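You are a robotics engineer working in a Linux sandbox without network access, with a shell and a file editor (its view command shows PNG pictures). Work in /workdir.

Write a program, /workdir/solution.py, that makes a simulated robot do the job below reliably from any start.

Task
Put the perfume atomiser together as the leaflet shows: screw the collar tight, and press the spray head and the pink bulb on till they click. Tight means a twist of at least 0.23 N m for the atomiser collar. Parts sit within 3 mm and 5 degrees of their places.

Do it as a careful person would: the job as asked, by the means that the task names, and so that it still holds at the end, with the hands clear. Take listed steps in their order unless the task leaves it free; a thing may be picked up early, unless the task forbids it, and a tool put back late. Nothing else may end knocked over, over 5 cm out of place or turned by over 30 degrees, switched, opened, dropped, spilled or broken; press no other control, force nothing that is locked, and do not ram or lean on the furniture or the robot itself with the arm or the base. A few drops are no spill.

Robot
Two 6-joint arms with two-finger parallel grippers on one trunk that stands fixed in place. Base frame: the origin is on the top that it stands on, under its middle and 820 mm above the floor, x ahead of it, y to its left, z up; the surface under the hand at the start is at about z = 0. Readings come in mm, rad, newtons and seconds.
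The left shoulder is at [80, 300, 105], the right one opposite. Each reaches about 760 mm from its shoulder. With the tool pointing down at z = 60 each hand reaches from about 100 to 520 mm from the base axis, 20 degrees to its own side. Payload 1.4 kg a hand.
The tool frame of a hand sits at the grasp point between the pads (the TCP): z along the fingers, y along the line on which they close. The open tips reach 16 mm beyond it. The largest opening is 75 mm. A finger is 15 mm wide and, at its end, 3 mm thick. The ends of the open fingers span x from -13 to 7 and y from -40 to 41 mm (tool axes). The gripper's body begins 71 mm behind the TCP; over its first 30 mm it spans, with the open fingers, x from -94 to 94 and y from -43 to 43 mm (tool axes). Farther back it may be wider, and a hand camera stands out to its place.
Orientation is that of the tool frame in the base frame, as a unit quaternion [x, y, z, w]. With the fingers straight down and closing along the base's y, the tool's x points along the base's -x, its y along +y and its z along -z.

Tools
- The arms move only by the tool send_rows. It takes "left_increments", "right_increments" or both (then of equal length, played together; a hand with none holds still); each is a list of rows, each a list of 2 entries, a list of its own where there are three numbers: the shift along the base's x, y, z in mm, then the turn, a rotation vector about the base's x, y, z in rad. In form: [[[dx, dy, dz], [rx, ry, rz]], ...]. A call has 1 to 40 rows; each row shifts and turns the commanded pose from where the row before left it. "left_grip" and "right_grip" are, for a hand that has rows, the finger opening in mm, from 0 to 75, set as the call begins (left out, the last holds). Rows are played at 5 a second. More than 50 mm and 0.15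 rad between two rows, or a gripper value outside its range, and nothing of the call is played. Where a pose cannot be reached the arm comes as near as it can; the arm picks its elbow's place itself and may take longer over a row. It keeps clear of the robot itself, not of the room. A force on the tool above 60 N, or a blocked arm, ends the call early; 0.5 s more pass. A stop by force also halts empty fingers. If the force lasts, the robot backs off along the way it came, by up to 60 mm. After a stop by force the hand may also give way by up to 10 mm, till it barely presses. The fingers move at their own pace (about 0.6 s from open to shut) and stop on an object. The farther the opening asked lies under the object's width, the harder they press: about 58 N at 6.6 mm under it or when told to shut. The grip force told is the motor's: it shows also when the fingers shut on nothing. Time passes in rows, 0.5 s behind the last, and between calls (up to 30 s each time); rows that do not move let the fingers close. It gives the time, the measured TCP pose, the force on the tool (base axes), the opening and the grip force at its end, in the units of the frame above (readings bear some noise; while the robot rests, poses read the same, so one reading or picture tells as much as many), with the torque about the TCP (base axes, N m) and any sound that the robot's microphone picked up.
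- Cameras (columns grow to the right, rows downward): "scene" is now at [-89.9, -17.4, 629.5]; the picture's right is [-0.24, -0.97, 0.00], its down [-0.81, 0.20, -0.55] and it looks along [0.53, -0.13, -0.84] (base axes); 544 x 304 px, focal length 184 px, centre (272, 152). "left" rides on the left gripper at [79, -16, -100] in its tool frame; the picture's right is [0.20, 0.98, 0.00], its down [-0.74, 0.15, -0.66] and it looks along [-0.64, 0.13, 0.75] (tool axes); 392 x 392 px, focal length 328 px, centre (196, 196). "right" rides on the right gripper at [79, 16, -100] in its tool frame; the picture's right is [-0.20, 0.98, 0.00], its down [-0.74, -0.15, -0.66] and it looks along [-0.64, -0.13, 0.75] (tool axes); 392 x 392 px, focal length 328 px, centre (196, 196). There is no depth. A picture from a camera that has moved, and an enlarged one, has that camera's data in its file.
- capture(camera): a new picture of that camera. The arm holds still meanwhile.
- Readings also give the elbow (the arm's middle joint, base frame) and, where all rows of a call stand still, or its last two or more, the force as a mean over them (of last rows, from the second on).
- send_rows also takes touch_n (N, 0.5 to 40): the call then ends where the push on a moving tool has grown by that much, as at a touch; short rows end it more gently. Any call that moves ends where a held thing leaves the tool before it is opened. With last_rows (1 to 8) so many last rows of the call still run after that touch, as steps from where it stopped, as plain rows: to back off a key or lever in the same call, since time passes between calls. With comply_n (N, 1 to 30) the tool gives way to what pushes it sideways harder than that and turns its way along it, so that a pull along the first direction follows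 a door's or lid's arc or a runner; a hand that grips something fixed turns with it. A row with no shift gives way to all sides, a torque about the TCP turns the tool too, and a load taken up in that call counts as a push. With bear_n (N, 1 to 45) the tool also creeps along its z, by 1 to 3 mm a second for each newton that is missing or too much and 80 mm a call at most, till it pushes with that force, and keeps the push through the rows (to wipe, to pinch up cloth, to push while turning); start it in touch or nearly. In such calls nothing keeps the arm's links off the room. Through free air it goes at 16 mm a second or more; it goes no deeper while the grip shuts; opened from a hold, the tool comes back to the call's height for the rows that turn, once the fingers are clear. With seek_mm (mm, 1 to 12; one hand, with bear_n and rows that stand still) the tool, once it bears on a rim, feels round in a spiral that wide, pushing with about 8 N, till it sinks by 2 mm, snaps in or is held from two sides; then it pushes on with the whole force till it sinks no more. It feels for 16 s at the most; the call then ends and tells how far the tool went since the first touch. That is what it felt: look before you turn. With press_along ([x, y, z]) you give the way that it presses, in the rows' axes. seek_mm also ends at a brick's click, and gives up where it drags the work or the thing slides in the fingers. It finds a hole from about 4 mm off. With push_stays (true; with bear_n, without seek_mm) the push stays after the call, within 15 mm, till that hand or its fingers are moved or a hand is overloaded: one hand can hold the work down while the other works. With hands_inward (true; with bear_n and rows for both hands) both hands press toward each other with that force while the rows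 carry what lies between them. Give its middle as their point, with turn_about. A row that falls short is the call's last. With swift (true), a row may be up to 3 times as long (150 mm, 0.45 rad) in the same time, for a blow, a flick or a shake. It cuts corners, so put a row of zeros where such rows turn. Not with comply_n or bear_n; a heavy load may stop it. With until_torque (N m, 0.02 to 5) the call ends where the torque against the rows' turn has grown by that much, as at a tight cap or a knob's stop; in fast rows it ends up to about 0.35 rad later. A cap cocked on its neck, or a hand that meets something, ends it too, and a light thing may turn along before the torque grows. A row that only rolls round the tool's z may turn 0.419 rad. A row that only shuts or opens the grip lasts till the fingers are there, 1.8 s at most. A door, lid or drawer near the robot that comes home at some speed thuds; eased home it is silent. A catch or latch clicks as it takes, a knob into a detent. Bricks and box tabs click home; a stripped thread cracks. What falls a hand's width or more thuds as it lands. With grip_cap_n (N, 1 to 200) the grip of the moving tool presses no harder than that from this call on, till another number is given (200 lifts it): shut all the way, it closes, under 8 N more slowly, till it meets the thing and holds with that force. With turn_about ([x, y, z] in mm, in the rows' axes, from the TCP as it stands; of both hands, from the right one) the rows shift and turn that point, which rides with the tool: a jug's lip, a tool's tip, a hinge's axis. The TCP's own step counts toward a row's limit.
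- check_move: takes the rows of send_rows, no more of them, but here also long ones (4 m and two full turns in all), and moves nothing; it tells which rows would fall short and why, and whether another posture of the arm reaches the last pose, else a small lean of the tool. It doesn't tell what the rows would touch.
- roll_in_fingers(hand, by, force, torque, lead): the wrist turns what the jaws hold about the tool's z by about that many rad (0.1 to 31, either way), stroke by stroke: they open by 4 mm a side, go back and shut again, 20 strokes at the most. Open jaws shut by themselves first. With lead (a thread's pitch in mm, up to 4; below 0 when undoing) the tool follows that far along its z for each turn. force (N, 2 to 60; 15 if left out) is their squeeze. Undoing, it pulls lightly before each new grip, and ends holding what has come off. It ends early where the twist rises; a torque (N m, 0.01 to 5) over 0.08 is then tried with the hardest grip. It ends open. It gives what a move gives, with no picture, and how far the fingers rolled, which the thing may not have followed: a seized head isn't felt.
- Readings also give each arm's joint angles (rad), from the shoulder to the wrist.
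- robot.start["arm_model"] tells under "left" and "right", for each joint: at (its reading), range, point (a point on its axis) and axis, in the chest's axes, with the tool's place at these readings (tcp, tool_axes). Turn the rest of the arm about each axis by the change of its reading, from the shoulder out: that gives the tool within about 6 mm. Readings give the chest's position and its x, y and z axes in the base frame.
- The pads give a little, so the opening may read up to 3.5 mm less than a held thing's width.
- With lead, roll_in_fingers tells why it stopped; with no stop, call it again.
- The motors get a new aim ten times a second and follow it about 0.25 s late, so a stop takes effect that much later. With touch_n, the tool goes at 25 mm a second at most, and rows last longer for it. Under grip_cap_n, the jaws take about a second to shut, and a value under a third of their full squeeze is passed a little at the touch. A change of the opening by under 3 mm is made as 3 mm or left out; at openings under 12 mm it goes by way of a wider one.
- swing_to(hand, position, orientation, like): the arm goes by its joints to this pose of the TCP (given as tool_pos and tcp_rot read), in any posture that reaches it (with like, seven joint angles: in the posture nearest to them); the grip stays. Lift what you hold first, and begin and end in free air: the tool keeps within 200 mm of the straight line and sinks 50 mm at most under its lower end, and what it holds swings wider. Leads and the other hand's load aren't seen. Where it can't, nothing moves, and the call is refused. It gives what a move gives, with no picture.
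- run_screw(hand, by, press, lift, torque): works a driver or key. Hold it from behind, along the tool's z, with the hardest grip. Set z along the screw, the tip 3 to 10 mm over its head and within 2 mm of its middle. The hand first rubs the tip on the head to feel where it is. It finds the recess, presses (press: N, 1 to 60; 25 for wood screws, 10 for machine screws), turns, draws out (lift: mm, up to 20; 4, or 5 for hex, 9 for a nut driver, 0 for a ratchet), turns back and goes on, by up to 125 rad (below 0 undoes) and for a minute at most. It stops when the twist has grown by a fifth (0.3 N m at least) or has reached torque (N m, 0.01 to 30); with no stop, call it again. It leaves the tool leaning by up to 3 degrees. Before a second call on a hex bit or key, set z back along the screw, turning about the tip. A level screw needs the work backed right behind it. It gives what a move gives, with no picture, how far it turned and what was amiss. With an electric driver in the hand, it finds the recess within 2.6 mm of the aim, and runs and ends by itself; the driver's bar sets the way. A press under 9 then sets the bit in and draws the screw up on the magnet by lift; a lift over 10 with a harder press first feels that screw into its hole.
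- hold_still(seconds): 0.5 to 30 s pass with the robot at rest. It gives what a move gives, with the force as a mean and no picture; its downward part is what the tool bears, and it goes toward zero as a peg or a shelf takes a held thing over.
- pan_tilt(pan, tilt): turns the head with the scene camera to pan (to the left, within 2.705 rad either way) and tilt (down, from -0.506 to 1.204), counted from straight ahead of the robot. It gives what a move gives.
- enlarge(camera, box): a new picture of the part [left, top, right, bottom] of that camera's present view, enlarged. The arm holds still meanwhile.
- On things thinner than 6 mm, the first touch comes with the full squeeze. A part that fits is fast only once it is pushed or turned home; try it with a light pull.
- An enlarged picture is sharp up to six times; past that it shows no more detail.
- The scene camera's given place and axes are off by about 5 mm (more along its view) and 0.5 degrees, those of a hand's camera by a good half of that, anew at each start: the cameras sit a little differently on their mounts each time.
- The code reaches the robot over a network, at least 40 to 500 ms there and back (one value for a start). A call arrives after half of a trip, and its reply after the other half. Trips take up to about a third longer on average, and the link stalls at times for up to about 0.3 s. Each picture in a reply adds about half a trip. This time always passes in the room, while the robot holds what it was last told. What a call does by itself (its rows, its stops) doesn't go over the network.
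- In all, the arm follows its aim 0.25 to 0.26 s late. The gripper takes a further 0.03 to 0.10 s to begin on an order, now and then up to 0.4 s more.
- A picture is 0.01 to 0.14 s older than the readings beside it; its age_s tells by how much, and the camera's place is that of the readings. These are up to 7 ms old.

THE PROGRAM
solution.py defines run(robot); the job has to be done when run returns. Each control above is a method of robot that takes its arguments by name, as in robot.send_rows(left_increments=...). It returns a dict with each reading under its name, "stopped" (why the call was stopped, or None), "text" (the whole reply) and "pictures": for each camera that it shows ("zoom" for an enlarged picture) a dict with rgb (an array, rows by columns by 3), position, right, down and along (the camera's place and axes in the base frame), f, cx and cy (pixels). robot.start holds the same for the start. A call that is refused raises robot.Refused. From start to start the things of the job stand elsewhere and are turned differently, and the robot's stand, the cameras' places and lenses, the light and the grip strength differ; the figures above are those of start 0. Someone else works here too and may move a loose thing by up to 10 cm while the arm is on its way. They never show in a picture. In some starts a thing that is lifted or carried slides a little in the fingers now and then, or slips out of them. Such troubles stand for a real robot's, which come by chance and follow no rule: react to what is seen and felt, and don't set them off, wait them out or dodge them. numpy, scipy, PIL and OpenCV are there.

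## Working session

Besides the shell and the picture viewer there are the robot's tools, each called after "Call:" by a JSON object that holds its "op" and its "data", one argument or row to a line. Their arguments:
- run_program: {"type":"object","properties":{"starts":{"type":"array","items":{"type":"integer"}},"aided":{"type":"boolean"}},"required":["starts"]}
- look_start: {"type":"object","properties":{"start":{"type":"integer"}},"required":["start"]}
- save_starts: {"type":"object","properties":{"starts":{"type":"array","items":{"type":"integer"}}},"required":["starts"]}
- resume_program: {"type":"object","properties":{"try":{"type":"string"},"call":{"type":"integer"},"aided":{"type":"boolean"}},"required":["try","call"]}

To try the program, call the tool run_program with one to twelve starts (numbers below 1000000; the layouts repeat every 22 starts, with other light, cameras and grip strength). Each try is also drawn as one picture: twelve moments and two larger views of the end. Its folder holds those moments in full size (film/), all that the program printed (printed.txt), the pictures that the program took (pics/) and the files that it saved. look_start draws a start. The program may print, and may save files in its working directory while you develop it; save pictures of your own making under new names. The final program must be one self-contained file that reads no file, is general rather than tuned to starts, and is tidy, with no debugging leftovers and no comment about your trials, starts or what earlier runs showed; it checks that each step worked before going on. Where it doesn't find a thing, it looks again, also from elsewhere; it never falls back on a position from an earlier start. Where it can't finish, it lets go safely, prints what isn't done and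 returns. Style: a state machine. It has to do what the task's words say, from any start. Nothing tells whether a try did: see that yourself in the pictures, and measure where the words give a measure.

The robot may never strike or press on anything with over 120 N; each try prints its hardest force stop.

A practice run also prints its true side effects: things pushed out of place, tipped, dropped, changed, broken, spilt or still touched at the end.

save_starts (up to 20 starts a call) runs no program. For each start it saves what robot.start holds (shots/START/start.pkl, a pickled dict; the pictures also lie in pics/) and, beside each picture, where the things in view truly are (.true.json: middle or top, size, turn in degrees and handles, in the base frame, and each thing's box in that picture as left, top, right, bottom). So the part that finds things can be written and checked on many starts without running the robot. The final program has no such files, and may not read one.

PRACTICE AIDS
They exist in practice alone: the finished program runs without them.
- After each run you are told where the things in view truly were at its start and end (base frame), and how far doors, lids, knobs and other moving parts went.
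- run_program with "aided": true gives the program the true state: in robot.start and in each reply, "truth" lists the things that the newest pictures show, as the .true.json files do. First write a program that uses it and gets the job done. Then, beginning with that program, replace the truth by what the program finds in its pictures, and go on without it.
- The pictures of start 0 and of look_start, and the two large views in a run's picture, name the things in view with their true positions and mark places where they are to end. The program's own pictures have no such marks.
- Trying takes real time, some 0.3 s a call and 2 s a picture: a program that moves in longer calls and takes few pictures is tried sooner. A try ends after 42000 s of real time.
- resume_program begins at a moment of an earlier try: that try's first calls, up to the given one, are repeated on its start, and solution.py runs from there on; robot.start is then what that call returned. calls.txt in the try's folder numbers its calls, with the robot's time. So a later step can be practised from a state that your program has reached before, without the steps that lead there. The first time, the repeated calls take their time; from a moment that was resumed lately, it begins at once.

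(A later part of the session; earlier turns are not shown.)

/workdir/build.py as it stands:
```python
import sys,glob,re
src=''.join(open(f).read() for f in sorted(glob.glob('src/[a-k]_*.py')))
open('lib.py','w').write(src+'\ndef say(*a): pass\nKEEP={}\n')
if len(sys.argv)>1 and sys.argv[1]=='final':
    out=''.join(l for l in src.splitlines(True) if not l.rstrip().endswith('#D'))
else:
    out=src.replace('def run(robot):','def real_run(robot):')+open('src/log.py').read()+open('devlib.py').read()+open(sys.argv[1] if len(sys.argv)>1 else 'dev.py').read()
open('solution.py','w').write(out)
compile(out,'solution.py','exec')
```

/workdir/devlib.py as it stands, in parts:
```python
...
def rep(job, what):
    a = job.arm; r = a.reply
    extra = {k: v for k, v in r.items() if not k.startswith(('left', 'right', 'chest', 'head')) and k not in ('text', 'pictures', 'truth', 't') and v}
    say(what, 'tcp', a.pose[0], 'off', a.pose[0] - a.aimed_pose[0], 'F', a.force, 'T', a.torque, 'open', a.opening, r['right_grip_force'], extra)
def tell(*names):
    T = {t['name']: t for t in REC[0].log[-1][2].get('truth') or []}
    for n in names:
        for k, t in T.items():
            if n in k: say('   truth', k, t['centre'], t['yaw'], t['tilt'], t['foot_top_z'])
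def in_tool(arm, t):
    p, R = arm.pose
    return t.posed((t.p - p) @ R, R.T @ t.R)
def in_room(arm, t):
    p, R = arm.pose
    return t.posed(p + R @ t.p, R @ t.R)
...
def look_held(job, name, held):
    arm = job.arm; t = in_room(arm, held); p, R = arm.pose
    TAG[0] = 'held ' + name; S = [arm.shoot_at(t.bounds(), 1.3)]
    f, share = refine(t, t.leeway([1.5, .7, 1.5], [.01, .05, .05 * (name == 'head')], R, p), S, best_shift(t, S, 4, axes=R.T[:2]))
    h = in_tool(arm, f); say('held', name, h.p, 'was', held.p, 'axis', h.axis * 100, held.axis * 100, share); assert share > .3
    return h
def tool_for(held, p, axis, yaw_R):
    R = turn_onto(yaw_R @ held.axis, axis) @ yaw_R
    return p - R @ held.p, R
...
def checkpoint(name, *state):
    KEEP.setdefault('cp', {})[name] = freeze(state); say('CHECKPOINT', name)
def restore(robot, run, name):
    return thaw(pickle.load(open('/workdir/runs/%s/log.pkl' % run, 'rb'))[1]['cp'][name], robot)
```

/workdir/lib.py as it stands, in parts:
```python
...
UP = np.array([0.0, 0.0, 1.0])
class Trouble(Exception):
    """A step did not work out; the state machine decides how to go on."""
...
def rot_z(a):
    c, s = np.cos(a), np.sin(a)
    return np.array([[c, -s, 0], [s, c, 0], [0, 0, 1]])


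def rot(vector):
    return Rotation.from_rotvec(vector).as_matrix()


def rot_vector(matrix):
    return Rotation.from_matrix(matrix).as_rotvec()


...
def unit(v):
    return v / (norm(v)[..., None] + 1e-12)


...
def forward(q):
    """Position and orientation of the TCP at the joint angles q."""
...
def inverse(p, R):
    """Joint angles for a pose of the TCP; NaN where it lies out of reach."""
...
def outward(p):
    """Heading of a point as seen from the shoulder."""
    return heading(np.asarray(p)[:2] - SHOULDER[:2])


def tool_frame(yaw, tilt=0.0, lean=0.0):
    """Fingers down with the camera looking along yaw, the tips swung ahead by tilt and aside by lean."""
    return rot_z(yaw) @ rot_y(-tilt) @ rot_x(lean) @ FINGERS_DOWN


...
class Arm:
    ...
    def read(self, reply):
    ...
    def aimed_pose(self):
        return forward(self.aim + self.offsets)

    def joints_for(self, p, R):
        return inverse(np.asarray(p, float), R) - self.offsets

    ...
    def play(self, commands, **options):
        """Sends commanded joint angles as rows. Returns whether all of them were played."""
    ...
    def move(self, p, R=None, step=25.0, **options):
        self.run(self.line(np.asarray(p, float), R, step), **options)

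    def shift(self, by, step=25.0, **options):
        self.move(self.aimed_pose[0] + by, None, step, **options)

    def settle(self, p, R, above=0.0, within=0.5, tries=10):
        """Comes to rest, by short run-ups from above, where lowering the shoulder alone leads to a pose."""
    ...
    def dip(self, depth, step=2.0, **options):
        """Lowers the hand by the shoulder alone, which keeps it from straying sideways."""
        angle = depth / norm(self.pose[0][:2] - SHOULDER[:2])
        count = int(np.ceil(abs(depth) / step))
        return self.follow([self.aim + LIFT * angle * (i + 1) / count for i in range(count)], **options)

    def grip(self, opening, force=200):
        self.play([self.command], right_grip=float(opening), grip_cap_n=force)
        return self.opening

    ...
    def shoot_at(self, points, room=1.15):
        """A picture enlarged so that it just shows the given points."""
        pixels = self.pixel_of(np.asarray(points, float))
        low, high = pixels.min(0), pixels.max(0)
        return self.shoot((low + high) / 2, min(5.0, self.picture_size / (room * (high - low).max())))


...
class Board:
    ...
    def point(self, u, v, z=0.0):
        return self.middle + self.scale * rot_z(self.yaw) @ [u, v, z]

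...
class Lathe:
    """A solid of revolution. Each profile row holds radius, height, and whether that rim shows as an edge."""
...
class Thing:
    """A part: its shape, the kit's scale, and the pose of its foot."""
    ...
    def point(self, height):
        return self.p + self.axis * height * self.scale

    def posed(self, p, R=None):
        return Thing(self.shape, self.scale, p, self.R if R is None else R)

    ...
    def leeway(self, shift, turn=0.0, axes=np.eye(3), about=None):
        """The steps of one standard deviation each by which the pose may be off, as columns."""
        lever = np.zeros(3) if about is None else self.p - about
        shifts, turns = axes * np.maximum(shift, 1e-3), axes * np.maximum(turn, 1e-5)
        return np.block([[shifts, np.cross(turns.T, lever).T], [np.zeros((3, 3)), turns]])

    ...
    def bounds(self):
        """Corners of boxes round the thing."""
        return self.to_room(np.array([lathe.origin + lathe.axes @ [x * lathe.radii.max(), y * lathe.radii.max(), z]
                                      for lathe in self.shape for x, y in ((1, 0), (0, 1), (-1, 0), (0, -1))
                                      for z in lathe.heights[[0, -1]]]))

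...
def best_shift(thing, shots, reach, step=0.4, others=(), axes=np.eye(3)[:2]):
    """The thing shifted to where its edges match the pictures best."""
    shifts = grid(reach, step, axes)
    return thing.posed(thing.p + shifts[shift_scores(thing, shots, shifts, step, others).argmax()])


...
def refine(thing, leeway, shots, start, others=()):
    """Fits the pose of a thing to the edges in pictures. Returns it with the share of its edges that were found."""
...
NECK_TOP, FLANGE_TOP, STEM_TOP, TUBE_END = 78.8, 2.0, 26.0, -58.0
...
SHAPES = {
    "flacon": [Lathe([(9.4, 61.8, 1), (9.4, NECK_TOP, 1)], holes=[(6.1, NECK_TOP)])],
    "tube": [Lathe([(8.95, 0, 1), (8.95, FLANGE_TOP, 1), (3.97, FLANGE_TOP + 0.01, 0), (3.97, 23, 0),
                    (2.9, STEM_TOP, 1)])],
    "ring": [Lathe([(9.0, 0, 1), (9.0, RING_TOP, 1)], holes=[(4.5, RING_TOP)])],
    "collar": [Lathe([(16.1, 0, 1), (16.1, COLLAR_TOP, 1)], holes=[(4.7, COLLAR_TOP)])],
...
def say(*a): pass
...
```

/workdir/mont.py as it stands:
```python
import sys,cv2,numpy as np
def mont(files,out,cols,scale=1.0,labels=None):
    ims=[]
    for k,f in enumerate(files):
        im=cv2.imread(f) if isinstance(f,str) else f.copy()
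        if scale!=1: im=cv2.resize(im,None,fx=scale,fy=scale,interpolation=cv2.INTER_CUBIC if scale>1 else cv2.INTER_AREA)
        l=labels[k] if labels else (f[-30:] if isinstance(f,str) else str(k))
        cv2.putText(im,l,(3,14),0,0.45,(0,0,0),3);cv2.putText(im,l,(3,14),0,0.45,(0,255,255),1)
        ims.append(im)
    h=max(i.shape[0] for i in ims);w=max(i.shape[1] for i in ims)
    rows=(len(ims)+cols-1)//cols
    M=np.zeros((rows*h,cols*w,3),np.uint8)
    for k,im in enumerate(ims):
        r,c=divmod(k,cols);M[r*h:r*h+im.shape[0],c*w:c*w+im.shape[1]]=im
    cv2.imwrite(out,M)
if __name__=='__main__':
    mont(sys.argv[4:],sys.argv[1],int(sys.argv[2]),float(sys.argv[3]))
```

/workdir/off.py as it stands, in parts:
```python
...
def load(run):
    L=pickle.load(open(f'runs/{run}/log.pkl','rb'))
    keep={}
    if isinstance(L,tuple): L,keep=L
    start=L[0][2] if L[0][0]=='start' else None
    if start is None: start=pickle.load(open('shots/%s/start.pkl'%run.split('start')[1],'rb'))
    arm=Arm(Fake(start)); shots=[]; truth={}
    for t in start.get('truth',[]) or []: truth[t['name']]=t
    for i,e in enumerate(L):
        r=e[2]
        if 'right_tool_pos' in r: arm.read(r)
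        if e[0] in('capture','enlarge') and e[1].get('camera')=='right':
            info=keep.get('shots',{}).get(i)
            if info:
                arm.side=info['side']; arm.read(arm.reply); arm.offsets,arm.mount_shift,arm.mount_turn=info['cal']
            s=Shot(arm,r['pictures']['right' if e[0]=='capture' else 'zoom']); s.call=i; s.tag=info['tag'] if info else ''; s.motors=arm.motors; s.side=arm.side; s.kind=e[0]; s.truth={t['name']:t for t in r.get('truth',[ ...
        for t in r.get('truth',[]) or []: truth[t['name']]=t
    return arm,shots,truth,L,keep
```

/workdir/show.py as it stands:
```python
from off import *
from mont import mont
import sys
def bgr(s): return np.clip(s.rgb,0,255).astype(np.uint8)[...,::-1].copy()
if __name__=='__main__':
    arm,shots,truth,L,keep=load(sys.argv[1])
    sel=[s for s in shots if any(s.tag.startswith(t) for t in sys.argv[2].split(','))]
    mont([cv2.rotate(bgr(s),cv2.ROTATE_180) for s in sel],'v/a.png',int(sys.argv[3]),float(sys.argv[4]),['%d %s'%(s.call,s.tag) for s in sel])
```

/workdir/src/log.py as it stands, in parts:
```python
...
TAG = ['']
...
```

```bash
cd /workdir && cut -c1-1300 runs/017_start1/say.txt; python3 show.py 017_start1 "a" 4 0.8
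```

```text
[0] resumed tcp [286.05 -45.65 100.25] off [-1.13  1.05  6.29] F [1.  4.4 5.5] T [ 0.05  0.06 -0.07] open 29.30 26.90 {'arm_model': {'left': {'at': [0.00995, 0.4407, 0.0, 1.30202, 1.40935, 1.55806, 0.01257], 'range': [[-2.58309, 3.01942], [-1.53589, 2.05949], [0.0, 0.0], [0.03491, 3.05433], [-1.53589, 1.53589], [0.03491, 3.10669], [-2.05949, 2.05949]], 'point': [[60.0, 300.0, -40.9], [80.0, 299.8, 0.0], [80.0, 299.8, 0.0], [192.6, 298.6, 238.8], [444.2, 296.1, 256.0], [483.0, 295.8, 181.6], [443.1, 295.7, 146.7]], 'axis': [[0.0, 0.0, -1.0], [0.01, 1.0, 0.0], [0.0, 0.0, 0.0], [0.01, 1.0, 0.0], [0.01, 1.0, 0.0], [0.9999, -0.01, -0.0105], [0.0106, 0.0127, 0.9999]], 'slides': [False, False, False, False, False, False, False], 'tcp': [397.7, 293.9, 16.2], 'tool_axes': [[-0.9999, -0.0026, 0.0107], [-0.0027, 0.9999, -0.0127], [-0.0106, -0.0127, -0.9999]]}, 'right': {'at': [0.00855, 0.45274, 0.0, 1.2624, 1.44635, 1.5612, 0.01518], 'range': [[-2.58309, 3.01942], [-1.53589, 2.05949], [0.0, 0.0], [0.03491, 3.05433], [-1.53589, 1.53589], [0.03491, 3.10669], [-2.05949, 2.05949]], 'point': [[60.0, -300.0, -40.9], [80.0, -299.8, 0.0], [80.0, -299.8, 0.0], [195.5, -298.8, 237.4], [446.6, -296.7, 261.6], [484.6, -296.4, 186.8], [444.4, -296.4, 152.3]], 'axis': [[0.0, 0.0, 1.0], [-0.0086, 1.0, 0.0
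[1] seek tcp [285.05 -45.57  99.81] off [0. 0. 0.] F [-1.4 -2.1  9.7] T [ 0.2  -0.01  0.05] open 29.30 26.20 {'the right tool went since the first touch': [0.2, 0.1, -0.3]}
[1] t: 229.6
left_tool_pos: [398.0, 293.8, 121.4]
left_tcp_rot: [-0.001, 1.0, -0.006, -0.005]
left_ft_force: [-0.3, -0.3, 0.2]
left_mean force: [-0.13, -0.09, 0.03]
left_wrist_torque: [0.02, 0.01, 0.0]
left_opening: 74.9
left_grip_force: 0.1
left_joint angles: [0.01, 0.44, 0.0, 1.302, 1.408, 1.557, 0.012]
left_elbow: [192.9, 299.0, 344.0]
right_tool_pos: [279.5, -69.5, 103.6]
right_tcp_rot: [0.912, -0.407, 0.051, -0.008]
right_ft_force: [-1.4, -2.1, 9.7]
right_mean force: [0.4, 1.71, 9.04]
right_wrist_torque: [0.2, -0.01, 0.05]
right_opening: 29.3
right_grip_force: 26.2
right_joint angles: [0.995, 0.176, 0.0, 1.737, 1.197, 1.67, -1.309]
right_elbow: [95.9, -244.2, 365.0]
right joints allow a turn about the tool's z of: [3.491, -0.698]
the right tool went since the first touch: [0.2, 0.1, -0.3]
chest position: [-0.2, -0.1, 105.0]
chest axes: [[1.0, 0.0, 0.0001], [0.0, 1.0, 0.0], [-0.0001, 0.0, 1.0]]
[2]    truth atomiser collar [269.0, -52.0, 98.0] -159.00 7 [86.0, 109.0]
[2]    truth cut glass flacon [269.0, -50.0, 39.0] -135.00 0 [0.0, 79.0]
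[2]    truth dip tube [269.0, -50.0, 62.0] -82.00 0 [20.0, 104.0]
[3] roll tcp [279.38 -46.81  79.44] off [0. 0. 0.] F [3.  2.8 1.8] T [-0.04  0.04  0.07] open 29.30 29.00 {'stopped': 'the arm has no room for the strokes', 'fingers rolled': 3.543, 'strokes': 5}
[3] t: 262.6
left_tool_pos: [398.0, 293.7, 121.4]
left_tcp_rot: [-0.001, 1.0, -0.006, -0.005]
left_ft_force: [0.0, 0.3, 0.1]
left_wrist_torque: [-0.02, -0.03, 0.0]
left_opening: 74.9
left_grip_force: 0.0
left_joint angles: [0.01, 0.44, 0.0, 1.302, 1.408, 1.557, 0.012]
left_elbow: [192.9, 299.0, 344.0]
right_tool_pos: [271.4, -66.7, 79.4]
right_tcp_rot: [0.448, 0.893, -0.041, 0.03]
right_ft_force: [3.0, 2.8, 1.8]
right_wrist_torque: [-0.04, 0.04, 0.07]
right_opening: 29.3
right_grip_force: 29.0
right_joint angles: [0.742, 0.202, 0.0, 1.77, 1.223, 1.656, 1.676]
right_elbow: [114.0, -250.9, 363.8]
chest position: [-0.2, -0.1, 105.0]
chest axes: [[1.0, 0.0, 0.0], [0.0, 1.0, 0.0], [0.0, 0.0, 1.0]]
fingers rolled: 3.543
strokes: 5
stopped: the arm has no room for the strokes
[4]    truth atomiser collar [265.0, -57.0, 85.0] 17.00 1 [75.0, 94.0]
[4]    truth cut glass flacon [265.0, -57.0, 40.0] -150.00 1 [0.0, 79.0]
[4]    truth dip tube [265.0, -57.0, 63.0] -105.00 1 [21.0, 105.0]
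[5] roll tcp [282.75 -49.69  72.96] off [0. 0. 0.] F [2.4 2.3 0.5] T [-0.03 -0.03  0.05] open 30.80 25.40 {'stopped': 'the arm has no room for the strokes', 'fingers rolled': 0.052, 'strokes': 3}
[5] t: 291.2
left_tool_pos: [398.0, 293.8, 121.4]
left_tcp_rot: [-0.001, 1.0, -0.006, -0.005]
left_ft_force: [0.2, 0.1, -0.3]
left_wrist_torque: [0.0, 0.01, -0.06]
left_opening: 74.9
left_grip_force: 0.1
left_joint angles: [0.01, 0.44, 0.0, 1.302, 1.408, 1.557, 0.012]
left_elbow: [192.9, 299.0, 344.0]
right_tool_pos: [275.0, -70.3, 71.9]
right_tcp_rot: [0.607, 0.793, -0.039, 0.036]
right_ft_force: [2.4, 2.3, 0.5]
right_wrist_torque: [-0.03, -0.03, 0.05]
right_opening: 30.8
right_grip_force: 25.4
right_joint angles: [0.738, 0.159, 0.0, 1.852, 1.196, 1.655, 2.049]
right_elbow: [106.0, -257.9, 366.0]
chest position: [-0.2, -0.1, 105.0]
chest axes: [[1.0, 0.0, 0.0], [0.0, 1.0, 0.0], [0.0, 0.0, 1.0]]
fingers rolled: 0.052
strokes: 3
stopped: the arm has no room for the strokes
[6]    truth atomiser collar [266.0, -56.0, 84.0] 16.00 0 [75.0, 94.0]
[6]    truth cut glass flacon [266.0, -56.0, 39.0] -151.00 0 [0.0, 79.0]
[6]    truth dip tube [265.0, -56.0, 62.0] -106.00 0 [20.0, 105.0]
[8]    truth atomiser collar [260.0, -61.0, 109.0] 16.00 2 [99.0, 119.0]
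[8]    truth cut glass flacon [259.0, -62.0, 64.0] -151.00 2 [24.0, 104.0]
[8]    truth dip tube [260.0, -62.0, 87.0] -106.00 2 [44.0, 129.0]
[8]    truth atomiser parts board [308.0, -207.0, 27.0] -89.00 0 [-8.0, 63.0]Traceback (most recent call last):
  File "/workdir/show.py", line 6, in <module>
    arm,shots,truth,L,keep=load(sys.argv[1])
                           ~~~~^^^^^^^^^^^^^
  File "/workdir/off.py", line 12, in load
    arm=Arm(Fake(start)); shots=[]; truth={}
  File "/workdir/lib.py", line 157, in __init__
    picture = robot.start["pictures"]["right"]
              ~~~~~~~~~~~~~~~~~~~~~~~^^^^^^^^^
KeyError: 'right'
```

View /workdir/v/a.png

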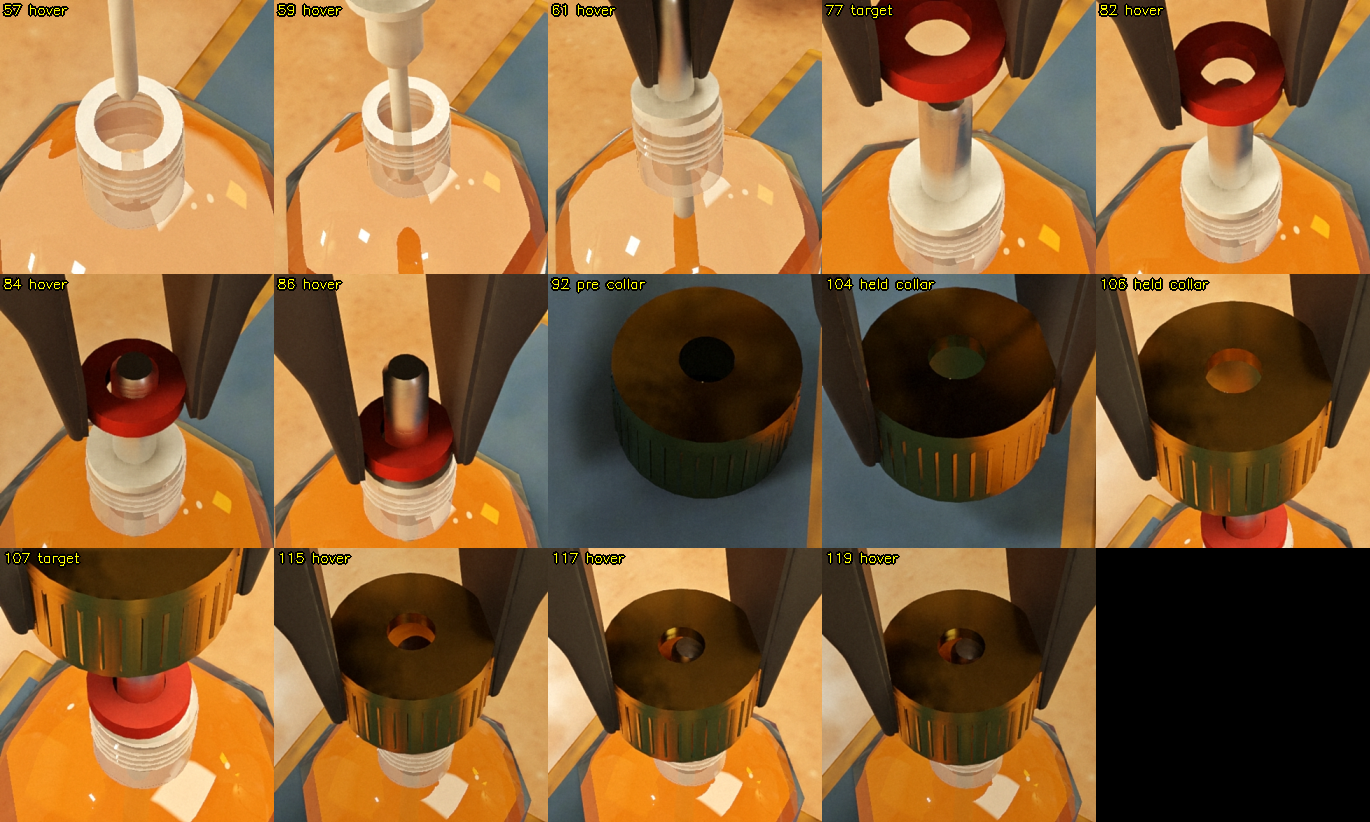

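```bash
cd /workdir && python3 - <<'E'
s=open('off.py').read()
s=s.replace("if start is None: start","if start is None or 'right' not in start['pictures']: start")
open('off.py','w').write(s)
s=open('devlib.py').read()
s=s.replace("'truth', 't')","'truth', 't', 'arm_model')")
open('devlib.py','w').write(s)
E
rm v/a.png; cat > t.py <<'E'
from show import *
arm,shots,truth,L,keep=load('016_start1')
S=[s for s in shots if s.call in (115,117,119)]
arm,shots,truth,L,keep=load('017_start1')
S+=shots[:1]
ims=[cv2.resize(cv2.rotate(bgr(s),cv2.ROTATE_180)[70:210,130:270],None,fx=2.4,fy=2.4,interpolation=cv2.INTER_CUBIC) for s in S]
ims=[np.clip((i/255.)**.6*255,0,255).astype(np.uint8) for i in ims]
ims+=[cv2.resize(cv2.rotate(bgr(s),cv2.ROTATE_180),(336,336)) for s in shots]
mont(ims,'v/a.png',4,1,['']*8)
E
python3 t.py
```

```text
(no output)
```

View /workdir/v/a.png

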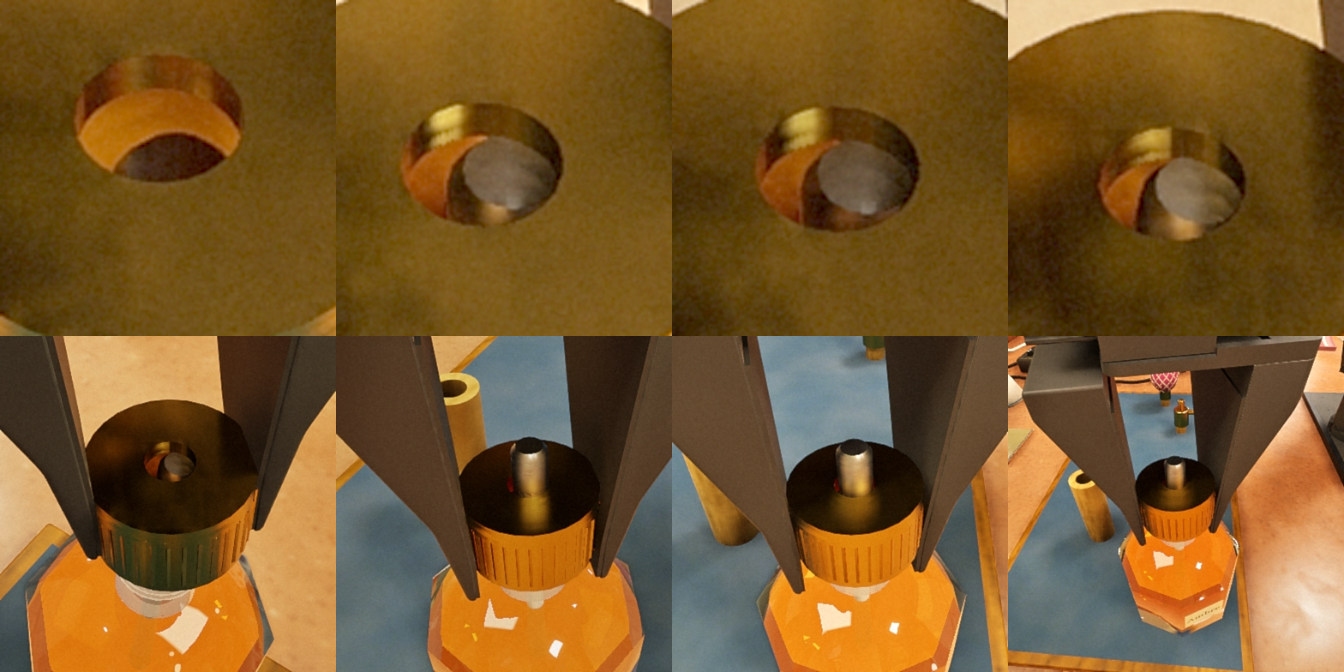

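```bash
cd /workdir && cat > stiff.py <<'E'
from off import *
import sys
def jac(q):
    p,R=forward(q); J=[]
    for e in np.eye(6):
        p1,R1=forward(q+1e-5*e); J.append(np.r_[(p1-p)/1e3,rot_vector(R1@R.T)]/1e-5)
    return np.array(J).T
for run in sys.argv[1:]:
    L=pickle.load(open(f'runs/{run}/log.pkl','rb'))[0]
    def pose(r): return np.array(r['right_tool_pos'],float),Rotation.from_quat(r['right_tcp_rot']).as_matrix()
    p,R=pose(L[0][2]); X=[];Y=[]
    for n,k,r in L[1:]:
        if n!='send_rows': continue
        for d,w in k['right_increments']: p=p+d; R=rot(w)@R
        if r['stopped'] or 'out of reach' in r['text']: break
        q=inverse(*pose(r)); X.append(inverse(p,R)-q); Y.append(-jac(q).T@np.r_[r['right_ft_force'],r['right_wrist_torque']])
    X=np.array(X);Y=np.array(Y); print(run,len(X))
    for j in range(6):
        A=np.c_[X[:,j],np.ones(len(X))]; c=np.linalg.lstsq(A,Y[:,j],rcond=None)[0]
        print(' j',j+1,'K %.1f'%c[0],'zero at %.1f mrad'%(-c[1]/c[0]*1e3),'res %.3f'%np.std(Y[:,j]-A@c),'tau range',np.percentile(Y[:,j],[5,50,95]))
E
python3 stiff.py 016_start1 012_start3 012_start17
```

```text
016_start1 77
 j 1 K 23.4 zero at -0.4 mrad res 0.217 tau range [-0.3   0.12  0.45]
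 j 2 K 8.5 zero at -21.7 mrad res 0.513 tau range [-0.64  0.37  0.72]
 j 3 K 50.6 zero at 3.1 mrad res 0.501 tau range [-1.4   0.25  1.6 ]
 j 4 K -18.2 zero at -10.7 mrad res 0.513 tau range [-0.96 -0.11  1.02]
 j 5 K -3.2 zero at -22.4 mrad res 0.133 tau range [-0.31 -0.1   0.12]
 j 6 K 1.7 zero at -12.0 mrad res 0.076 tau range [-0.09  0.05  0.13]
012_start3 38
 j 1 K 21.1 zero at 0.1 mrad res 0.246 tau range [-0.41  0.1   0.48]
 j 2 K -14.0 zero at 9.6 mrad res 0.449 tau range [-0.59  0.2   0.66]
 j 3 K 59.8 zero at 0.8 mrad res 0.449 tau range [-1.6   0.34  1.28]
 j 4 K -24.2 zero at -10.1 mrad res 0.481 tau range [-0.95 -0.06  0.71]
 j 5 K 6.3 zero at 3.9 mrad res 0.189 tau range [-0.33 -0.05  0.32]
 j 6 K 2.0 zero at 5.6 mrad res 0.094 tau range [-0.16 -0.02  0.14]
012_start17 17
 j 1 K 18.8 zero at -4.0 mrad res 0.225 tau range [-0.42  0.04  0.53]
 j 2 K -22.6 zero at -9.5 mrad res 0.299 tau range [-0.6  -0.21  0.34]
 j 3 K 71.0 zero at -1.0 mrad res 0.353 tau range [-1.26 -0.77  1.16]
 j 4 K -22.5 zero at -7.5 mrad res 0.415 tau range [-0.72 -0.32  0.59]
 j 5 K -1.6 zero at 33.2 mrad res 0.240 tau range [-0.34  0.08  0.37]
 j 6 K 2.7 zero at 12.2 mrad res 0.097 tau range [-0.21 -0.06  0.09]
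```

```bash
cd /workdir && cat >> stiff.py <<'E'
    p,R=pose(L[0][2]); A=[];B=[]
    for n,k,r in L[1:]:
        if n!='send_rows': continue
        for d,w in k['right_increments']: p=p+d; R=rot(w)@R
        if r['stopped'] or 'out of reach' in r['text']: break
        q=inverse(*pose(r)); Ji=np.linalg.inv(jac(q).T); A.append(np.c_[-Ji*(inverse(p,R)-q),Ji]); B.append(np.r_[r['right_ft_force'],r['right_wrist_torque']])
    A=np.array(A);B=np.array(B)
    for sl in (slice(0,3),slice(3,6)):
        a=A[:,sl].reshape(-1,12); b=B[:,sl].ravel(); c=np.linalg.lstsq(a,b,rcond=1e-6)[0]; print('   ',c,'res',np.std(b-a@c),'of',np.std(b))
E
python3 stiff.py 016_start1 012_start3 | grep -v ' j '
```

```text
016_start1 77
    [ 17.58  25.07  21.12   9.96 -35.45   4.46  -1.52  -0.55  -0.49  -0.47  -0.14   1.55] res 0.9519271802966123 of 1.9854962191404975
    [-2.57 -0.61 -0.44  2.61  3.59  2.57 -0.06 -0.04 -0.03  0.    0.04  0.  ] res 0.02884755794944683 of 0.04458260790789014
012_start3 38
    [10.61 23.97 26.49  5.99  1.6  -0.93 -0.17  0.34  0.34  0.39  0.18  0.19] res 0.9253589250022531 of 2.01494054009466
    [-0.72  0.55 -0.22  3.09  2.52  1.42  0.01 -0.01 -0.12 -0.1  -0.02  0.02] res 0.02763063015212127 of 0.0517446467196638
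```

```bash
cd /workdir && cat >> devlib.py <<'E'
def spiral(arm, pivot, turn, drop=0.0, step=0.12):
    p0, R0 = arm.aimed_pose; c = p0 + R0 @ pivot
    n = int(np.ceil(abs(turn) / step))
    return [arm.joints_for(c + rot_z(turn * t) @ (p0 - c) - UP * drop * t, rot_z(turn * t) @ R0) for t in np.arange(1, n + 1) / n]
def relook(job, t, lee, reach=4, others=(), tag='re', room=1.4):
    TAG[0] = tag; S = [job.arm.shoot_at(t.bounds(), room)]
    f, share = refine(t, t.leeway(*lee), S, best_shift(t, S, reach, others=others), others); say(tag, f.p, f.p - t.p, f.axis * 100, share)
    return f if share > .3 else t
E
cat > dev3.py <<'E'
def dev(robot):
    job, held, tube = restore(robot, '016_start1', 'collar'); arm = job.arm; fl = job.things['flacon']
    R = arm.aimed_pose[1]
    arm.shift(UP * 35, step=5)
    held = look_held(job, 'collar', held)
    ring = Thing(SHAPES['ring'] + [Lathe([(8.95, -2, 1), (8.95, 0, 0)]), Lathe([(3.97, 0, 0), (3.97, 21, 0)])], tube.scale, tube.point(2))
    ring = relook(job, ring, ([2, 2, .1], .002), others=[in_room(arm, held)])
    tube = tube.posed(ring.p - 2 * UP, np.eye(3))
    p, R = tool_for(held, tube.point(STEM_TOP - 17), UP, R)
    arm.move(p + 12 * UP, R, step=4)
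    arm.settle(p, R, above=4); rep(job, 'hover'); TAG[0] = 'hover'; arm.shoot_at(tube.bounds(), 2.2)
    arm.dip(11); rep(job, 'dipped'); arm.shoot_at(tube.bounds(), 2.2)
    p, R = tool_for(held, tube.point(-5), UP, R)
    arm.move(p, R, step=3); rep(job, 'down'); arm.shoot_at(tube.bounds(), 2.2); tell('flacon', 'collar')
    held = look_held(job, 'collar', held)
    arm.play([arm.command]); checkpoint('on', job, held, tube)
    for k in range(8):
        arm.run(spiral(arm, held.p, -3.0, 1.2)); rep(job, 'stroke %d' % k)
        held = look_held(job, 'collar', held); tell('flacon', 'collar')
        c = in_room(arm, held); c.R = np.eye(3)
        arm.grip(48)
        arm.run(spiral(arm, np.zeros(3), 3.0))
        c = relook(job, c, ([3, 3, 1], .002), 6); tell('flacon', 'collar')
        arm.settle(c.point(19), tool_frame(outward(c.p) + 1.5), within=1.0)
        held = in_tool(arm, c); arm.grip(0, 30)
        held = look_held(job, 'collar', held)
        arm.play([arm.command]); checkpoint('s%d' % k, job, held, tube)
E
python3 build.py dev3.py
```

```text
(no output)
```

Call:
{"op": "resume_program", "data": {
  "try": "016_start1",
  "call": 120,
  "aided": true
}}

```text
start 1: the program ran to its end; ended at 278 s after 37 calls; force stops 0; side effects: atom collar is still touched; picture: runs/018_start1/film.png
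truly, at the start (base frame, mm): cut glass flacon middle [269.0, -51.0, 39.0], turned -136.0 degrees; atomiser collar middle [374.0, -251.0, 10.0], turned -177.0 degrees; atomiser bulb middle [300.0, -358.0, 38.0], turned -90.0 degrees; hair dryer switch middle [365.0, 291.0, 40.0], turned to -0.0 degrees (shut 0.0, open 50.0); hot roller middle [372.0, 348.0, 22.0], turned 90.0 degrees; hair dryer middle [348.0, 258.0, 28.0], turned -90.0 degrees; roller heater lid middle [537.0, 244.0, 94.0], turned to -0.0 degrees (shut 0.0, open 95.0); nail lamp button middle [561.0, -246.0, 101.0], slid to -0.0 (shut 0.0, open 3.0); roller heater switch middle [468.0, 169.0, 21.0], turned to -0.0 degrees (shut 0.0, open 50.0); atomiser parts board middle [306.0, -210.0, 27.0], turned -90.0 degrees; roller heater middle [538.0, 244.0, 27.0], turned -90.0 degrees; cleaner start button middle [445.0, 439.0, 17.0], slid to -0.0 (shut 0.0, open 3.0); nail lamp middle [541.0, -191.0, 45.0], turned -90.0 degrees; curling wand cord middle [557.0, -417.0, 41.0]; toothbrush charger middle [567.0, -371.0, 9.0], turned -90.0 degrees; hair dryer cord middle [584.0, 391.0, 48.0]
truly, at the end (base frame, mm): cut glass flacon middle [276.0, -47.0, 39.0], turned -140.0 degrees; dip tube middle [276.0, -47.0, 63.0], turned -127.0 degrees; sealing ring middle [277.0, -47.0, 83.0], turned -133.0 degrees; atomiser collar middle [272.0, -45.0, 97.0], turned 32.0 degrees; spray head middle [270.0, -288.0, 26.0], turned -90.0 degrees; atomiser bulb middle [304.0, -356.0, 38.0], turned -90.0 degrees; hair dryer switch middle [365.0, 291.0, 40.0], turned to -0.0 degrees (shut 0.0, open 50.0); hot roller middle [372.0, 348.0, 22.0], turned 90.0 degrees; hair dryer middle [348.0, 258.0, 28.0], turned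 -90.0 degrees; roller heater lid middle [537.0, 244.0, 94.0], turned to -0.0 degrees (shut 0.0, open 95.0); roller heater switch middle [468.0, 169.0, 21.0], turned to -0.0 degrees (shut 0.0, open 50.0); roller heater middle [538.0, 244.0, 27.0], turned -90.0 degrees; cleaner start button middle [445.0, 439.0, 17.0], slid to -0.0 (shut 0.0, open 3.0); atomiser parts board middle [308.0, -207.0, 27.0], turned -89.0 degrees; hair dryer cord middle [584.0, 391.0, 48.0]; ultrasonic cleaner lid middle [517.0, 489.0, 92.0], turned to -0.0 degrees (shut 0.0, open 100.0)
truly, parts that move: hair dryer switch turns from 0 (shut) to 50 (open) degrees: -0 at the start, -0 to -0 on the way, -0 at the end; roller heater lid turns from 0 (shut) to 95 (open) degrees: -0 at the start, -0 to -0 on the way, -0 at the end; nail lamp button slides from 0 (shut) to 3 (open) mm: -0 at the start, -0 to -0 on the way, -0 at the end; roller heater switch turns from 0 (shut) to 50 (open) degrees: -0 at the start, -0 to -0 on the way, -0 at the end; cleaner start button slides from 0 (shut) to 3 (open) mm: -0 at the start, -0 to -0 on the way, -0 at the end; ultrasonic cleaner lid turns from 0 (shut) to 100 (open) degrees: -0 at the start, -0 to -0 on the way, -0 at the end
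Traceback (most recent call last):
  File "solution.py", line 979, in run
    try: dev(rec)
         ~~~^^^^^
  File "solution.py", line 1091, in dev
    held = look_held(job, 'collar', held); tell('flacon', 'collar')
  File "solution.py", line 1041, in look_held
    h = in_tool(arm, f); say('held', name, h.p, 'was', held.p, 'axis', h.axis * 100, held.axis * 100, share); assert share > .3
                                                                                                                     ^^^^^^^^^^
AssertionError
```

```bash
cd /workdir && grep -v settle runs/018_start1/say.txt | cut -c1-200 | sed 's/truth //; s/atomiser //; s/cut glass //'
```

```text
[2] held collar [-1.04 -0.28 17.01] was [-1.44 -0.56 18.21] axis [   0.5    -0.27 -100.  ] [   0.45   -0.07 -100.  ] 0.96
[3] re [286.61 -43.94  77.12] [ 2.03  0.51 -0.01] [  0.01  -0.   100.  ] 0.90
[8] hover tcp [287.16 -45.03 105.96] off [ 0.1  -0.2   1.07] F [ 0.3 -0.7  2.2] T [-0.03  0.11  0.01] open 29.30 26.50 {}
[10] dipped tcp [287.55 -45.49 100.46] off [ 0.58 -0.52  5.83] F [-2.3 -3.8  5.5] T [0.1  0.03 0.06] open 29.30 26.60 {}
[12] down tcp [287.7  -45.27 100.3 ] off [ 0.65 -0.42 13.18] F [2.5 2.9 8. ] T [0.1  0.06 0.06] open 29.30 27.40 {}
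[13]    flacon [269.0, -50.0, 39.0] -135.00 0 [0.0, 79.0]
[13]    collar [271.0, -52.0, 98.0] -160.00 2 [88.0, 108.0]
[14] held collar [-1.08 -0.41 17.43] was [-1.04 -0.28 17.01] axis [   0.41   -0.12 -100.  ] [   0.5    -0.27 -100.  ] 0.96
[15] CHECKPOINT on
[16] stroke 0 tcp [286.05 -40.67 100.56] off [-0.13  2.18 14.64] F [1.9 0.7 9. ] T [ 0.   -0.06  0.05] open 29.30 26.80 {}
[17] held collar [-1.01 -0.33 17.2 ] was [-1.08 -0.41 17.43] axis [   0.28   -0.23 -100.  ] [   0.41   -0.12 -100.  ] 0.95
[17]    flacon [270.0, -49.0, 39.0] -135.00 0 [0.0, 79.0]
[17]    collar [269.0, -47.0, 98.0] 29.00 2 [88.0, 108.0]
[20] re [286.93 -41.61  82.71] [ 0.21 -0.66 -0.63] [ -0.02  -0.02 100.  ] 0.50
[20]    flacon [270.0, -49.0, 39.0] -135.00 0 [0.0, 79.0]
[20]    collar [271.0, -49.0, 97.0] 31.00 17 [82.0, 112.0]
[23] held collar [ 1.75 -1.13 18.94] was [-0.3  -0.12 18.61] axis [ -1.67   0.28 -99.99] [   0.44    0.09 -100.  ] 0.39
[24] CHECKPOINT s0
[25] stroke 1 tcp [293.04 -43.86 102.21] off [ 2.   -1.64  1.64] F [3.2 4.2 2.6] T [0.   0.   0.04] open 29.30 27.60 {}
[26] held collar [ 2.14 -0.42 20.06] was [ 1.75 -1.13 18.94] axis [   0.72    0.45 -100.  ] [ -1.67   0.28 -99.99] 0.47
[26]    flacon [270.0, -49.0, 39.0] -135.00 0 [0.0, 79.0]
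[26]    collar [274.0, -49.0, 98.0] -150.00 12 [85.0, 111.0]
[29] re [290.82 -39.56  82.63] [-0.49  3.41  0.51] [ -0.  -0. 100.] 0.22
[29]    flacon [270.0, -49.0, 39.0] -135.00 0 [0.0, 79.0]
[29]    collar [273.0, -51.0, 96.0] -146.00 31 [77.0, 116.0]
[34] held collar [-0.43 -2.06 19.23] was [ 0.64 -0.32 19.12] axis [  1.    -0.08 -99.99] [  -0.3    -0.31 -100.  ] 0.36
[35] CHECKPOINT s1
[36] stroke 2 tcp [290.8  -39.51 100.24] off [-2.63 -0.18  0.27] F [3.3 3.  2.5] T [0.05 0.04 0.05] open 29.30 28.40 {}
[37] held collar [-1.59 -1.95 19.55] was [-0.43 -2.06 19.23] axis [  2.45  -0.11 -99.97] [  1.    -0.08 -99.99] 0.29
[37] Traceback (most recent call last):
  File "solution.py", line 979, in run
    try: dev(rec)
         ~~~^^^^^
  File "solution.py", line 1091, in dev
    held = look_held(job, 'collar', held); tell('flacon', 'collar')
  File "solution.py", line 1041, in look_held
    h = in_tool(arm, f); say('held', name, h.p, 'was', held.p, 'axis', h.axis * 100, held.axis * 100, share); assert share > .3
                                                                                                                     ^^^^^^^^^^
AssertionError
```

```bash
cd /workdir
cat >> devlib.py <<'E'
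def mate(job, name, held, target, mouth, tip, R, rise, beyond):
    arm = job.arm; zs = 0.7
    for attempt in range(6):
        ahead = -unit(R[:, 0] * [1, 1, 0])
        p, R = tool_for(held, target.point(tip + rise), UP, R)
        arm.move(np.r_[arm.aimed_pose[0][:2], max(p[2], arm.aimed_pose[0][2])], step=5)
        arm.move(p + beyond * ahead, R, step=8)
        held = look_held(job, name, held)
        TAG[0] = 'target'; S = [arm.shoot_at(target.bounds(), 1.4)]; O = [in_room(arm, held)]
        st = best_shift(target, S, 5, others=O)
        free, sh = refine(target, target.leeway(5, .002), S, st, O)
        f, share = refine(target, target.leeway([3, 3, zs], .002), S, st, O)
        if attempt: f.p += (f.p - S[0].place) * (target.p[2] - f.p[2]) / (f.p[2] - S[0].place[2])
        say('target', f.p, f.p - target.p, share, 'free', free.p); target = f
        p, R = tool_for(held, target.point(tip), UP, R)
        arm.move(p + rise * UP, R, step=8); arm.move(p + 6 * UP, R, step=5)
        arm.settle(p, R, above=4); rep(job, 'hover'); TAG[0] = 'hover'; arm.shoot_at(target.bounds(), 2.2)
        arm.dip(11); rep(job, 'dipped'); arm.shoot_at(target.bounds(), 2.2); tell(name, 'tube')
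        depth = target.point(tip)[2] - in_room(arm, held).point(mouth)[2]; say('depth', depth)
        if depth > 4.5: return held, target
        target = target.posed(target.p - depth * UP); zs = .1
    raise Trouble('no entry')
E
cat > dev3.py <<'E'
def dev(robot):
    job, held, tube = restore(robot, '016_start1', 'collar'); arm = job.arm; fl = job.things['flacon']
    R = arm.aimed_pose[1]
    tube = Thing(SHAPES['tube'] + [Lathe([(9.0, 2, 0), (9.0, 6, 1)])], tube.scale, tube.p)
    held, tube = mate(job, 'collar', held, tube, 17, STEM_TOP, R, 29, 15)
    p, R = tool_for(held, tube.point(-5), UP, R)
    arm.move(p, R, step=3); rep(job, 'down'); arm.shoot_at(tube.bounds(), 2.2); tell('flacon', 'collar')
    held = look_held(job, 'collar', held)
    arm.play([arm.command]); checkpoint('on', job, held, tube)
    for k in range(7):
        arm.run(spiral(arm, held.p, -3.0, 1.2)); rep(job, 'stroke %d' % k)
        held = look_held(job, 'collar', held); tell('flacon', 'collar')
        c = in_room(arm, held); c.R = np.eye(3)
        arm.grip(48)
        arm.run(spiral(arm, np.zeros(3), 3.0))
        c = relook(job, c, ([3, 3, 1], .002), 6); tell('flacon', 'collar')
        arm.settle(c.point(19), tool_frame(outward(c.p) + 1.5), within=1.0)
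        held = in_tool(arm, c); arm.grip(0, 30)
        held = look_held(job, 'collar', held)
        arm.play([arm.command]); checkpoint('s%d' % k, job, held, tube)
E
python3 build.py dev3.py; cat > sy <<'E'
#!/bin/bash
d=${1:-$(ls -d runs/* | tail -1)}; [ -d "$d" ] || d=runs/$d
grep -v settle $d/say.txt | sed 's/truth //; s/atomiser //; s/cut glass //; s/  */ /g; s/\.0\([],]\)/\1/g; s/\.00 / /g; s/ {}$//' | cut -c1-${W:-220}
E
chmod +x sy
```

```text
(no output)
```

Call:
{"op": "resume_program", "data": {
  "try": "016_start1",
  "call": 120,
  "aided": true
}}

```text
start 1: the program ran to its end; ended at 233 s after 14 calls; force stops 0; side effects: atom collar is still touched; picture: runs/019_start1/film.png
truly, at the start (base frame, mm): cut glass flacon middle [269.0, -51.0, 39.0], turned -136.0 degrees; atomiser collar middle [374.0, -251.0, 10.0], turned -177.0 degrees; atomiser bulb middle [300.0, -358.0, 38.0], turned -90.0 degrees; hair dryer switch middle [365.0, 291.0, 40.0], turned to -0.0 degrees (shut 0.0, open 50.0); hot roller middle [372.0, 348.0, 22.0], turned 90.0 degrees; hair dryer middle [348.0, 258.0, 28.0], turned -90.0 degrees; roller heater lid middle [537.0, 244.0, 94.0], turned to -0.0 degrees (shut 0.0, open 95.0); nail lamp button middle [561.0, -246.0, 101.0], slid to -0.0 (shut 0.0, open 3.0); roller heater switch middle [468.0, 169.0, 21.0], turned to -0.0 degrees (shut 0.0, open 50.0); atomiser parts board middle [306.0, -210.0, 27.0], turned -90.0 degrees; roller heater middle [538.0, 244.0, 27.0], turned -90.0 degrees; cleaner start button middle [445.0, 439.0, 17.0], slid to -0.0 (shut 0.0, open 3.0); nail lamp middle [541.0, -191.0, 45.0], turned -90.0 degrees; curling wand cord middle [557.0, -417.0, 41.0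]; toothbrush charger middle [567.0, -371.0, 9.0], turned -90.0 degrees; hair dryer cord middle [584.0, 391.0, 48.0]
truly, at the end (base frame, mm): cut glass flacon middle [269.0, -50.0, 39.0], turned -135.0 degrees; dip tube middle [269.0, -50.0, 62.0], turned -82.0 degrees; sealing ring middle [269.0, -50.0, 83.0], turned -48.0 degrees; atomiser collar middle [268.0, -51.0, 110.0], turned -160.0 degrees; spray head middle [270.0, -288.0, 26.0], turned -90.0 degrees; atomiser bulb middle [304.0, -356.0, 38.0], turned -90.0 degrees; hair dryer switch middle [365.0, 291.0, 40.0], turned to -0.0 degrees (shut 0.0, open 50.0); hot roller middle [372.0, 348.0, 22.0], turned 90.0 degrees; hair dryer middle [348.0, 258.0, 28.0], turned -90.0 degrees; roller heater lid middle [537.0, 244.0, 94.0], turned to -0.0 degrees (shut 0.0, open 95.0); roller heater switch middle [468.0, 169.0, 21.0], turned to -0.0 degrees (shut 0.0, open 50.0); roller heater middle [538.0, 244.0, 27.0], turned -90.0 degrees; cleaner start button middle [445.0, 439.0, 17.0], slid to -0.0 (shut 0.0, open 3.0); atomiser parts board middle [308.0, -207.0, 27.0], turned -89.0 degrees; hair dryer cord middle [584.0, 391.0, 48.0]; ultrasonic cleaner lid middle [517.0, 489.0, 92.0], turned to -0.0 degrees (shut 0.0, open 100.0)
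truly, parts that move: hair dryer switch turns from 0 (shut) to 50 (open) degrees: -0 at the start, -0 to -0 on the way, -0 at the end; roller heater lid turns from 0 (shut) to 95 (open) degrees: -0 at the start, -0 to -0 on the way, -0 at the end; nail lamp button slides from 0 (shut) to 3 (open) mm: -0 at the start, -0 to -0 on the way, -0 at the end; roller heater switch turns from 0 (shut) to 50 (open) degrees: -0 at the start, -0 to -0 on the way, -0 at the end; cleaner start button slides from 0 (shut) to 3 (open) mm: -0 at the start, -0 to -0 on the way, -0 at the end; ultrasonic cleaner lid turns from 0 (shut) to 100 (open) degrees: -0 at the start, -0 to -0 on the way, -0 at the end
EM_TOP, R, 29, 15)
                 ~~~~^^^^^^^^^^^^^^^^^^^^^^^^^^^^^^^^^^^^^^^^^^^^^^^^^^^^
  File "solution.py", line 1078, in mate
    arm.move(np.r_[arm.aimed_pose[0][:2], max(p[2], arm.aimed_pose[0][2])], step=5)
    ~~~~~~~~^^^^^^^^^^^^^^^^^^^^^^^^^^^^^^^^^^^^^^^^^^^^^^^^^^^^^^^^^^^^^^^^^^^^^^^
  File "solution.py", line 248, in move
    self.run(self.line(np.asarray(p, float), R, step), **options)
    ~~~~~~~~^^^^^^^^^^^^^^^^^^^^^^^^^^^^^^^^^^^^^^^^^^^^^^^^^^^^^
  File "solution.py", line 243, in run
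    raise Trouble("a pose is out of reach")
<run_path>.Trouble: a pose is out of reach
```

```bash
cd /workdir && ./sy
```

```text
[3] held collar [-1.11 -0.51 17.59] was [-1.44 -0.56 18.21] axis [ 0.34 -0.22 -100. ] [ 0.45 -0.07 -100. ] 0.98
[4] target [286.17 -43.7 75.2 ] [1.61 0.74 0.07] 0.93 free [286.34 -43.91 75.95]
[11] hover tcp [286.04 -45.3 122.35] off [-0.4 -0.33 -0.25] F [ 0.7 -1.2 1.7] T [-0.02 0.07 -0.01] open 29.30 26.70
[13] dipped tcp [285.08 -44.88 113.19] off [-1.59 -0.24 0.88] F [ 0.2 -0.3 0.9] T [-0.04 0.02 0.02] open 29.30 27.10
[14] collar [268, -51, 110] -160 1 [101, 120]
[14] dip tube [269, -50, 62] -82 0 [20, 105]
[14] depth -11.36
[14] Traceback (most recent call last):
 File "solution.py", line 979, in run
 try: dev(rec)
 ~~~^^^^^
 File "solution.py", line 1099, in dev
 held, tube = mate(job, 'collar', held, tube, 17, STEM_TOP, R, 29, 15)
 ~~~~^^^^^^^^^^^^^^^^^^^^^^^^^^^^^^^^^^^^^^^^^^^^^^^^^^^^
 File "solution.py", line 1078, in mate
 arm.move(np.r_[arm.aimed_pose[0][:2], max(p[2], arm.aimed_pose[0][2])], step=5)
 ~~~~~~~~^^^^^^^^^^^^^^^^^^^^^^^^^^^^^^^^^^^^^^^^^^^^^^^^^^^^^^^^^^^^^^^^^^^^^^^
 File "solution.py", line 248, in move
 self.run(self.line(np.asarray(p, float), R, step), **options)
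 ~~~~~~~~^^^^^^^^^^^^^^^^^^^^^^^^^^^^^^^^^^^^^^^^^^^^^^^^^^^^^
 File "solution.py", line 243, in run
 raise Trouble("a pose is out of reach")
<run_path>.Trouble: a pose is out of reach
```

```bash
cd /workdir && sed -i 's/target.point(tip + rise), UP, R)/target.point(tip - mouth + rise), UP, R)/; s/tool_for(held, target.point(tip), UP, R)/tool_for(held, target.point(tip - mouth), UP, R)/' devlib.py && python3 build.py dev3.py && cat > t.py <<'E'
from off import *
def pose(r): return np.array(r['right_tool_pos'],float),Rotation.from_quat(r['right_tcp_rot']).as_matrix()
for run,calls in (('016_start1',(82,83,84,115,116,117)),('018_start1',(9,10,11)),('019_start1',(7,8,9,10,11,12,13,14)),('014_start1',(91,92,93))):
    L=pickle.load(open(f'runs/{run}/log.pkl','rb'))[0]
    last=None
    for i,(n,k,r) in enumerate(L):
        if 'right_tool_pos' not in r: continue
        q=inverse(*pose(r))
        if i in calls: print(run,i,n,r['t'],(q-last)*1e3)
        last=q
E
python3 t.py; grep settle runs/019_start1/say.txt
```

```text
016_start1 83 send_rows 158.5 [ 2.3  29.74  5.42 -4.68  2.94  0.46]
016_start1 116 send_rows 210.0 [ 3.93 14.45  2.49 -1.36  4.44  1.89]
018_start1 10 send_rows 227.4 [ 3.25 14.35  5.64 -5.42 10.44  4.01]
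019_start1 7 send_rows 222.8 [  2.8  -17.54  21.59 -25.9  -14.26   2.75]
019_start1 8 send_rows 224.8 [-3.53 -5.54  8.09  2.14  7.14 -3.21]
019_start1 9 send_rows 226.7 [-2.68  9.32 -9.75  0.98 -2.12  8.86]
019_start1 10 send_rows 228.5 [ 2.52 -3.3   7.2  -2.02  0.37 -4.53]
019_start1 11 send_rows 230.4 [ 2.01 -3.29 -0.34 -0.45  1.12  4.58]
019_start1 13 send_rows 232.8 [ 4.88 26.23  4.23 -2.43  4.2   8.48]
014_start1 92 send_rows 175.9 [ 1.72 43.33 -6.75  6.38  1.39  0.08]
[7]    settle 2.14 -0.15 [ 2.79  1.91 -2.76 -1.69 -4.81 -0.87]
[8]    settle 1.45 -0.05 [-0.75 -3.64  5.3   0.44  2.27 -4.07]
[9]    settle 1.23 -0.71 [-3.42  5.7  -4.45  1.42  0.17  4.79]
[10]    settle 0.66 -1.41 [-0.9   2.39  2.74 -0.6   0.55  0.25]
[11]    settle 0.52 -0.25 [ 1.11 -0.9   2.43 -1.04  1.65  4.83]
```

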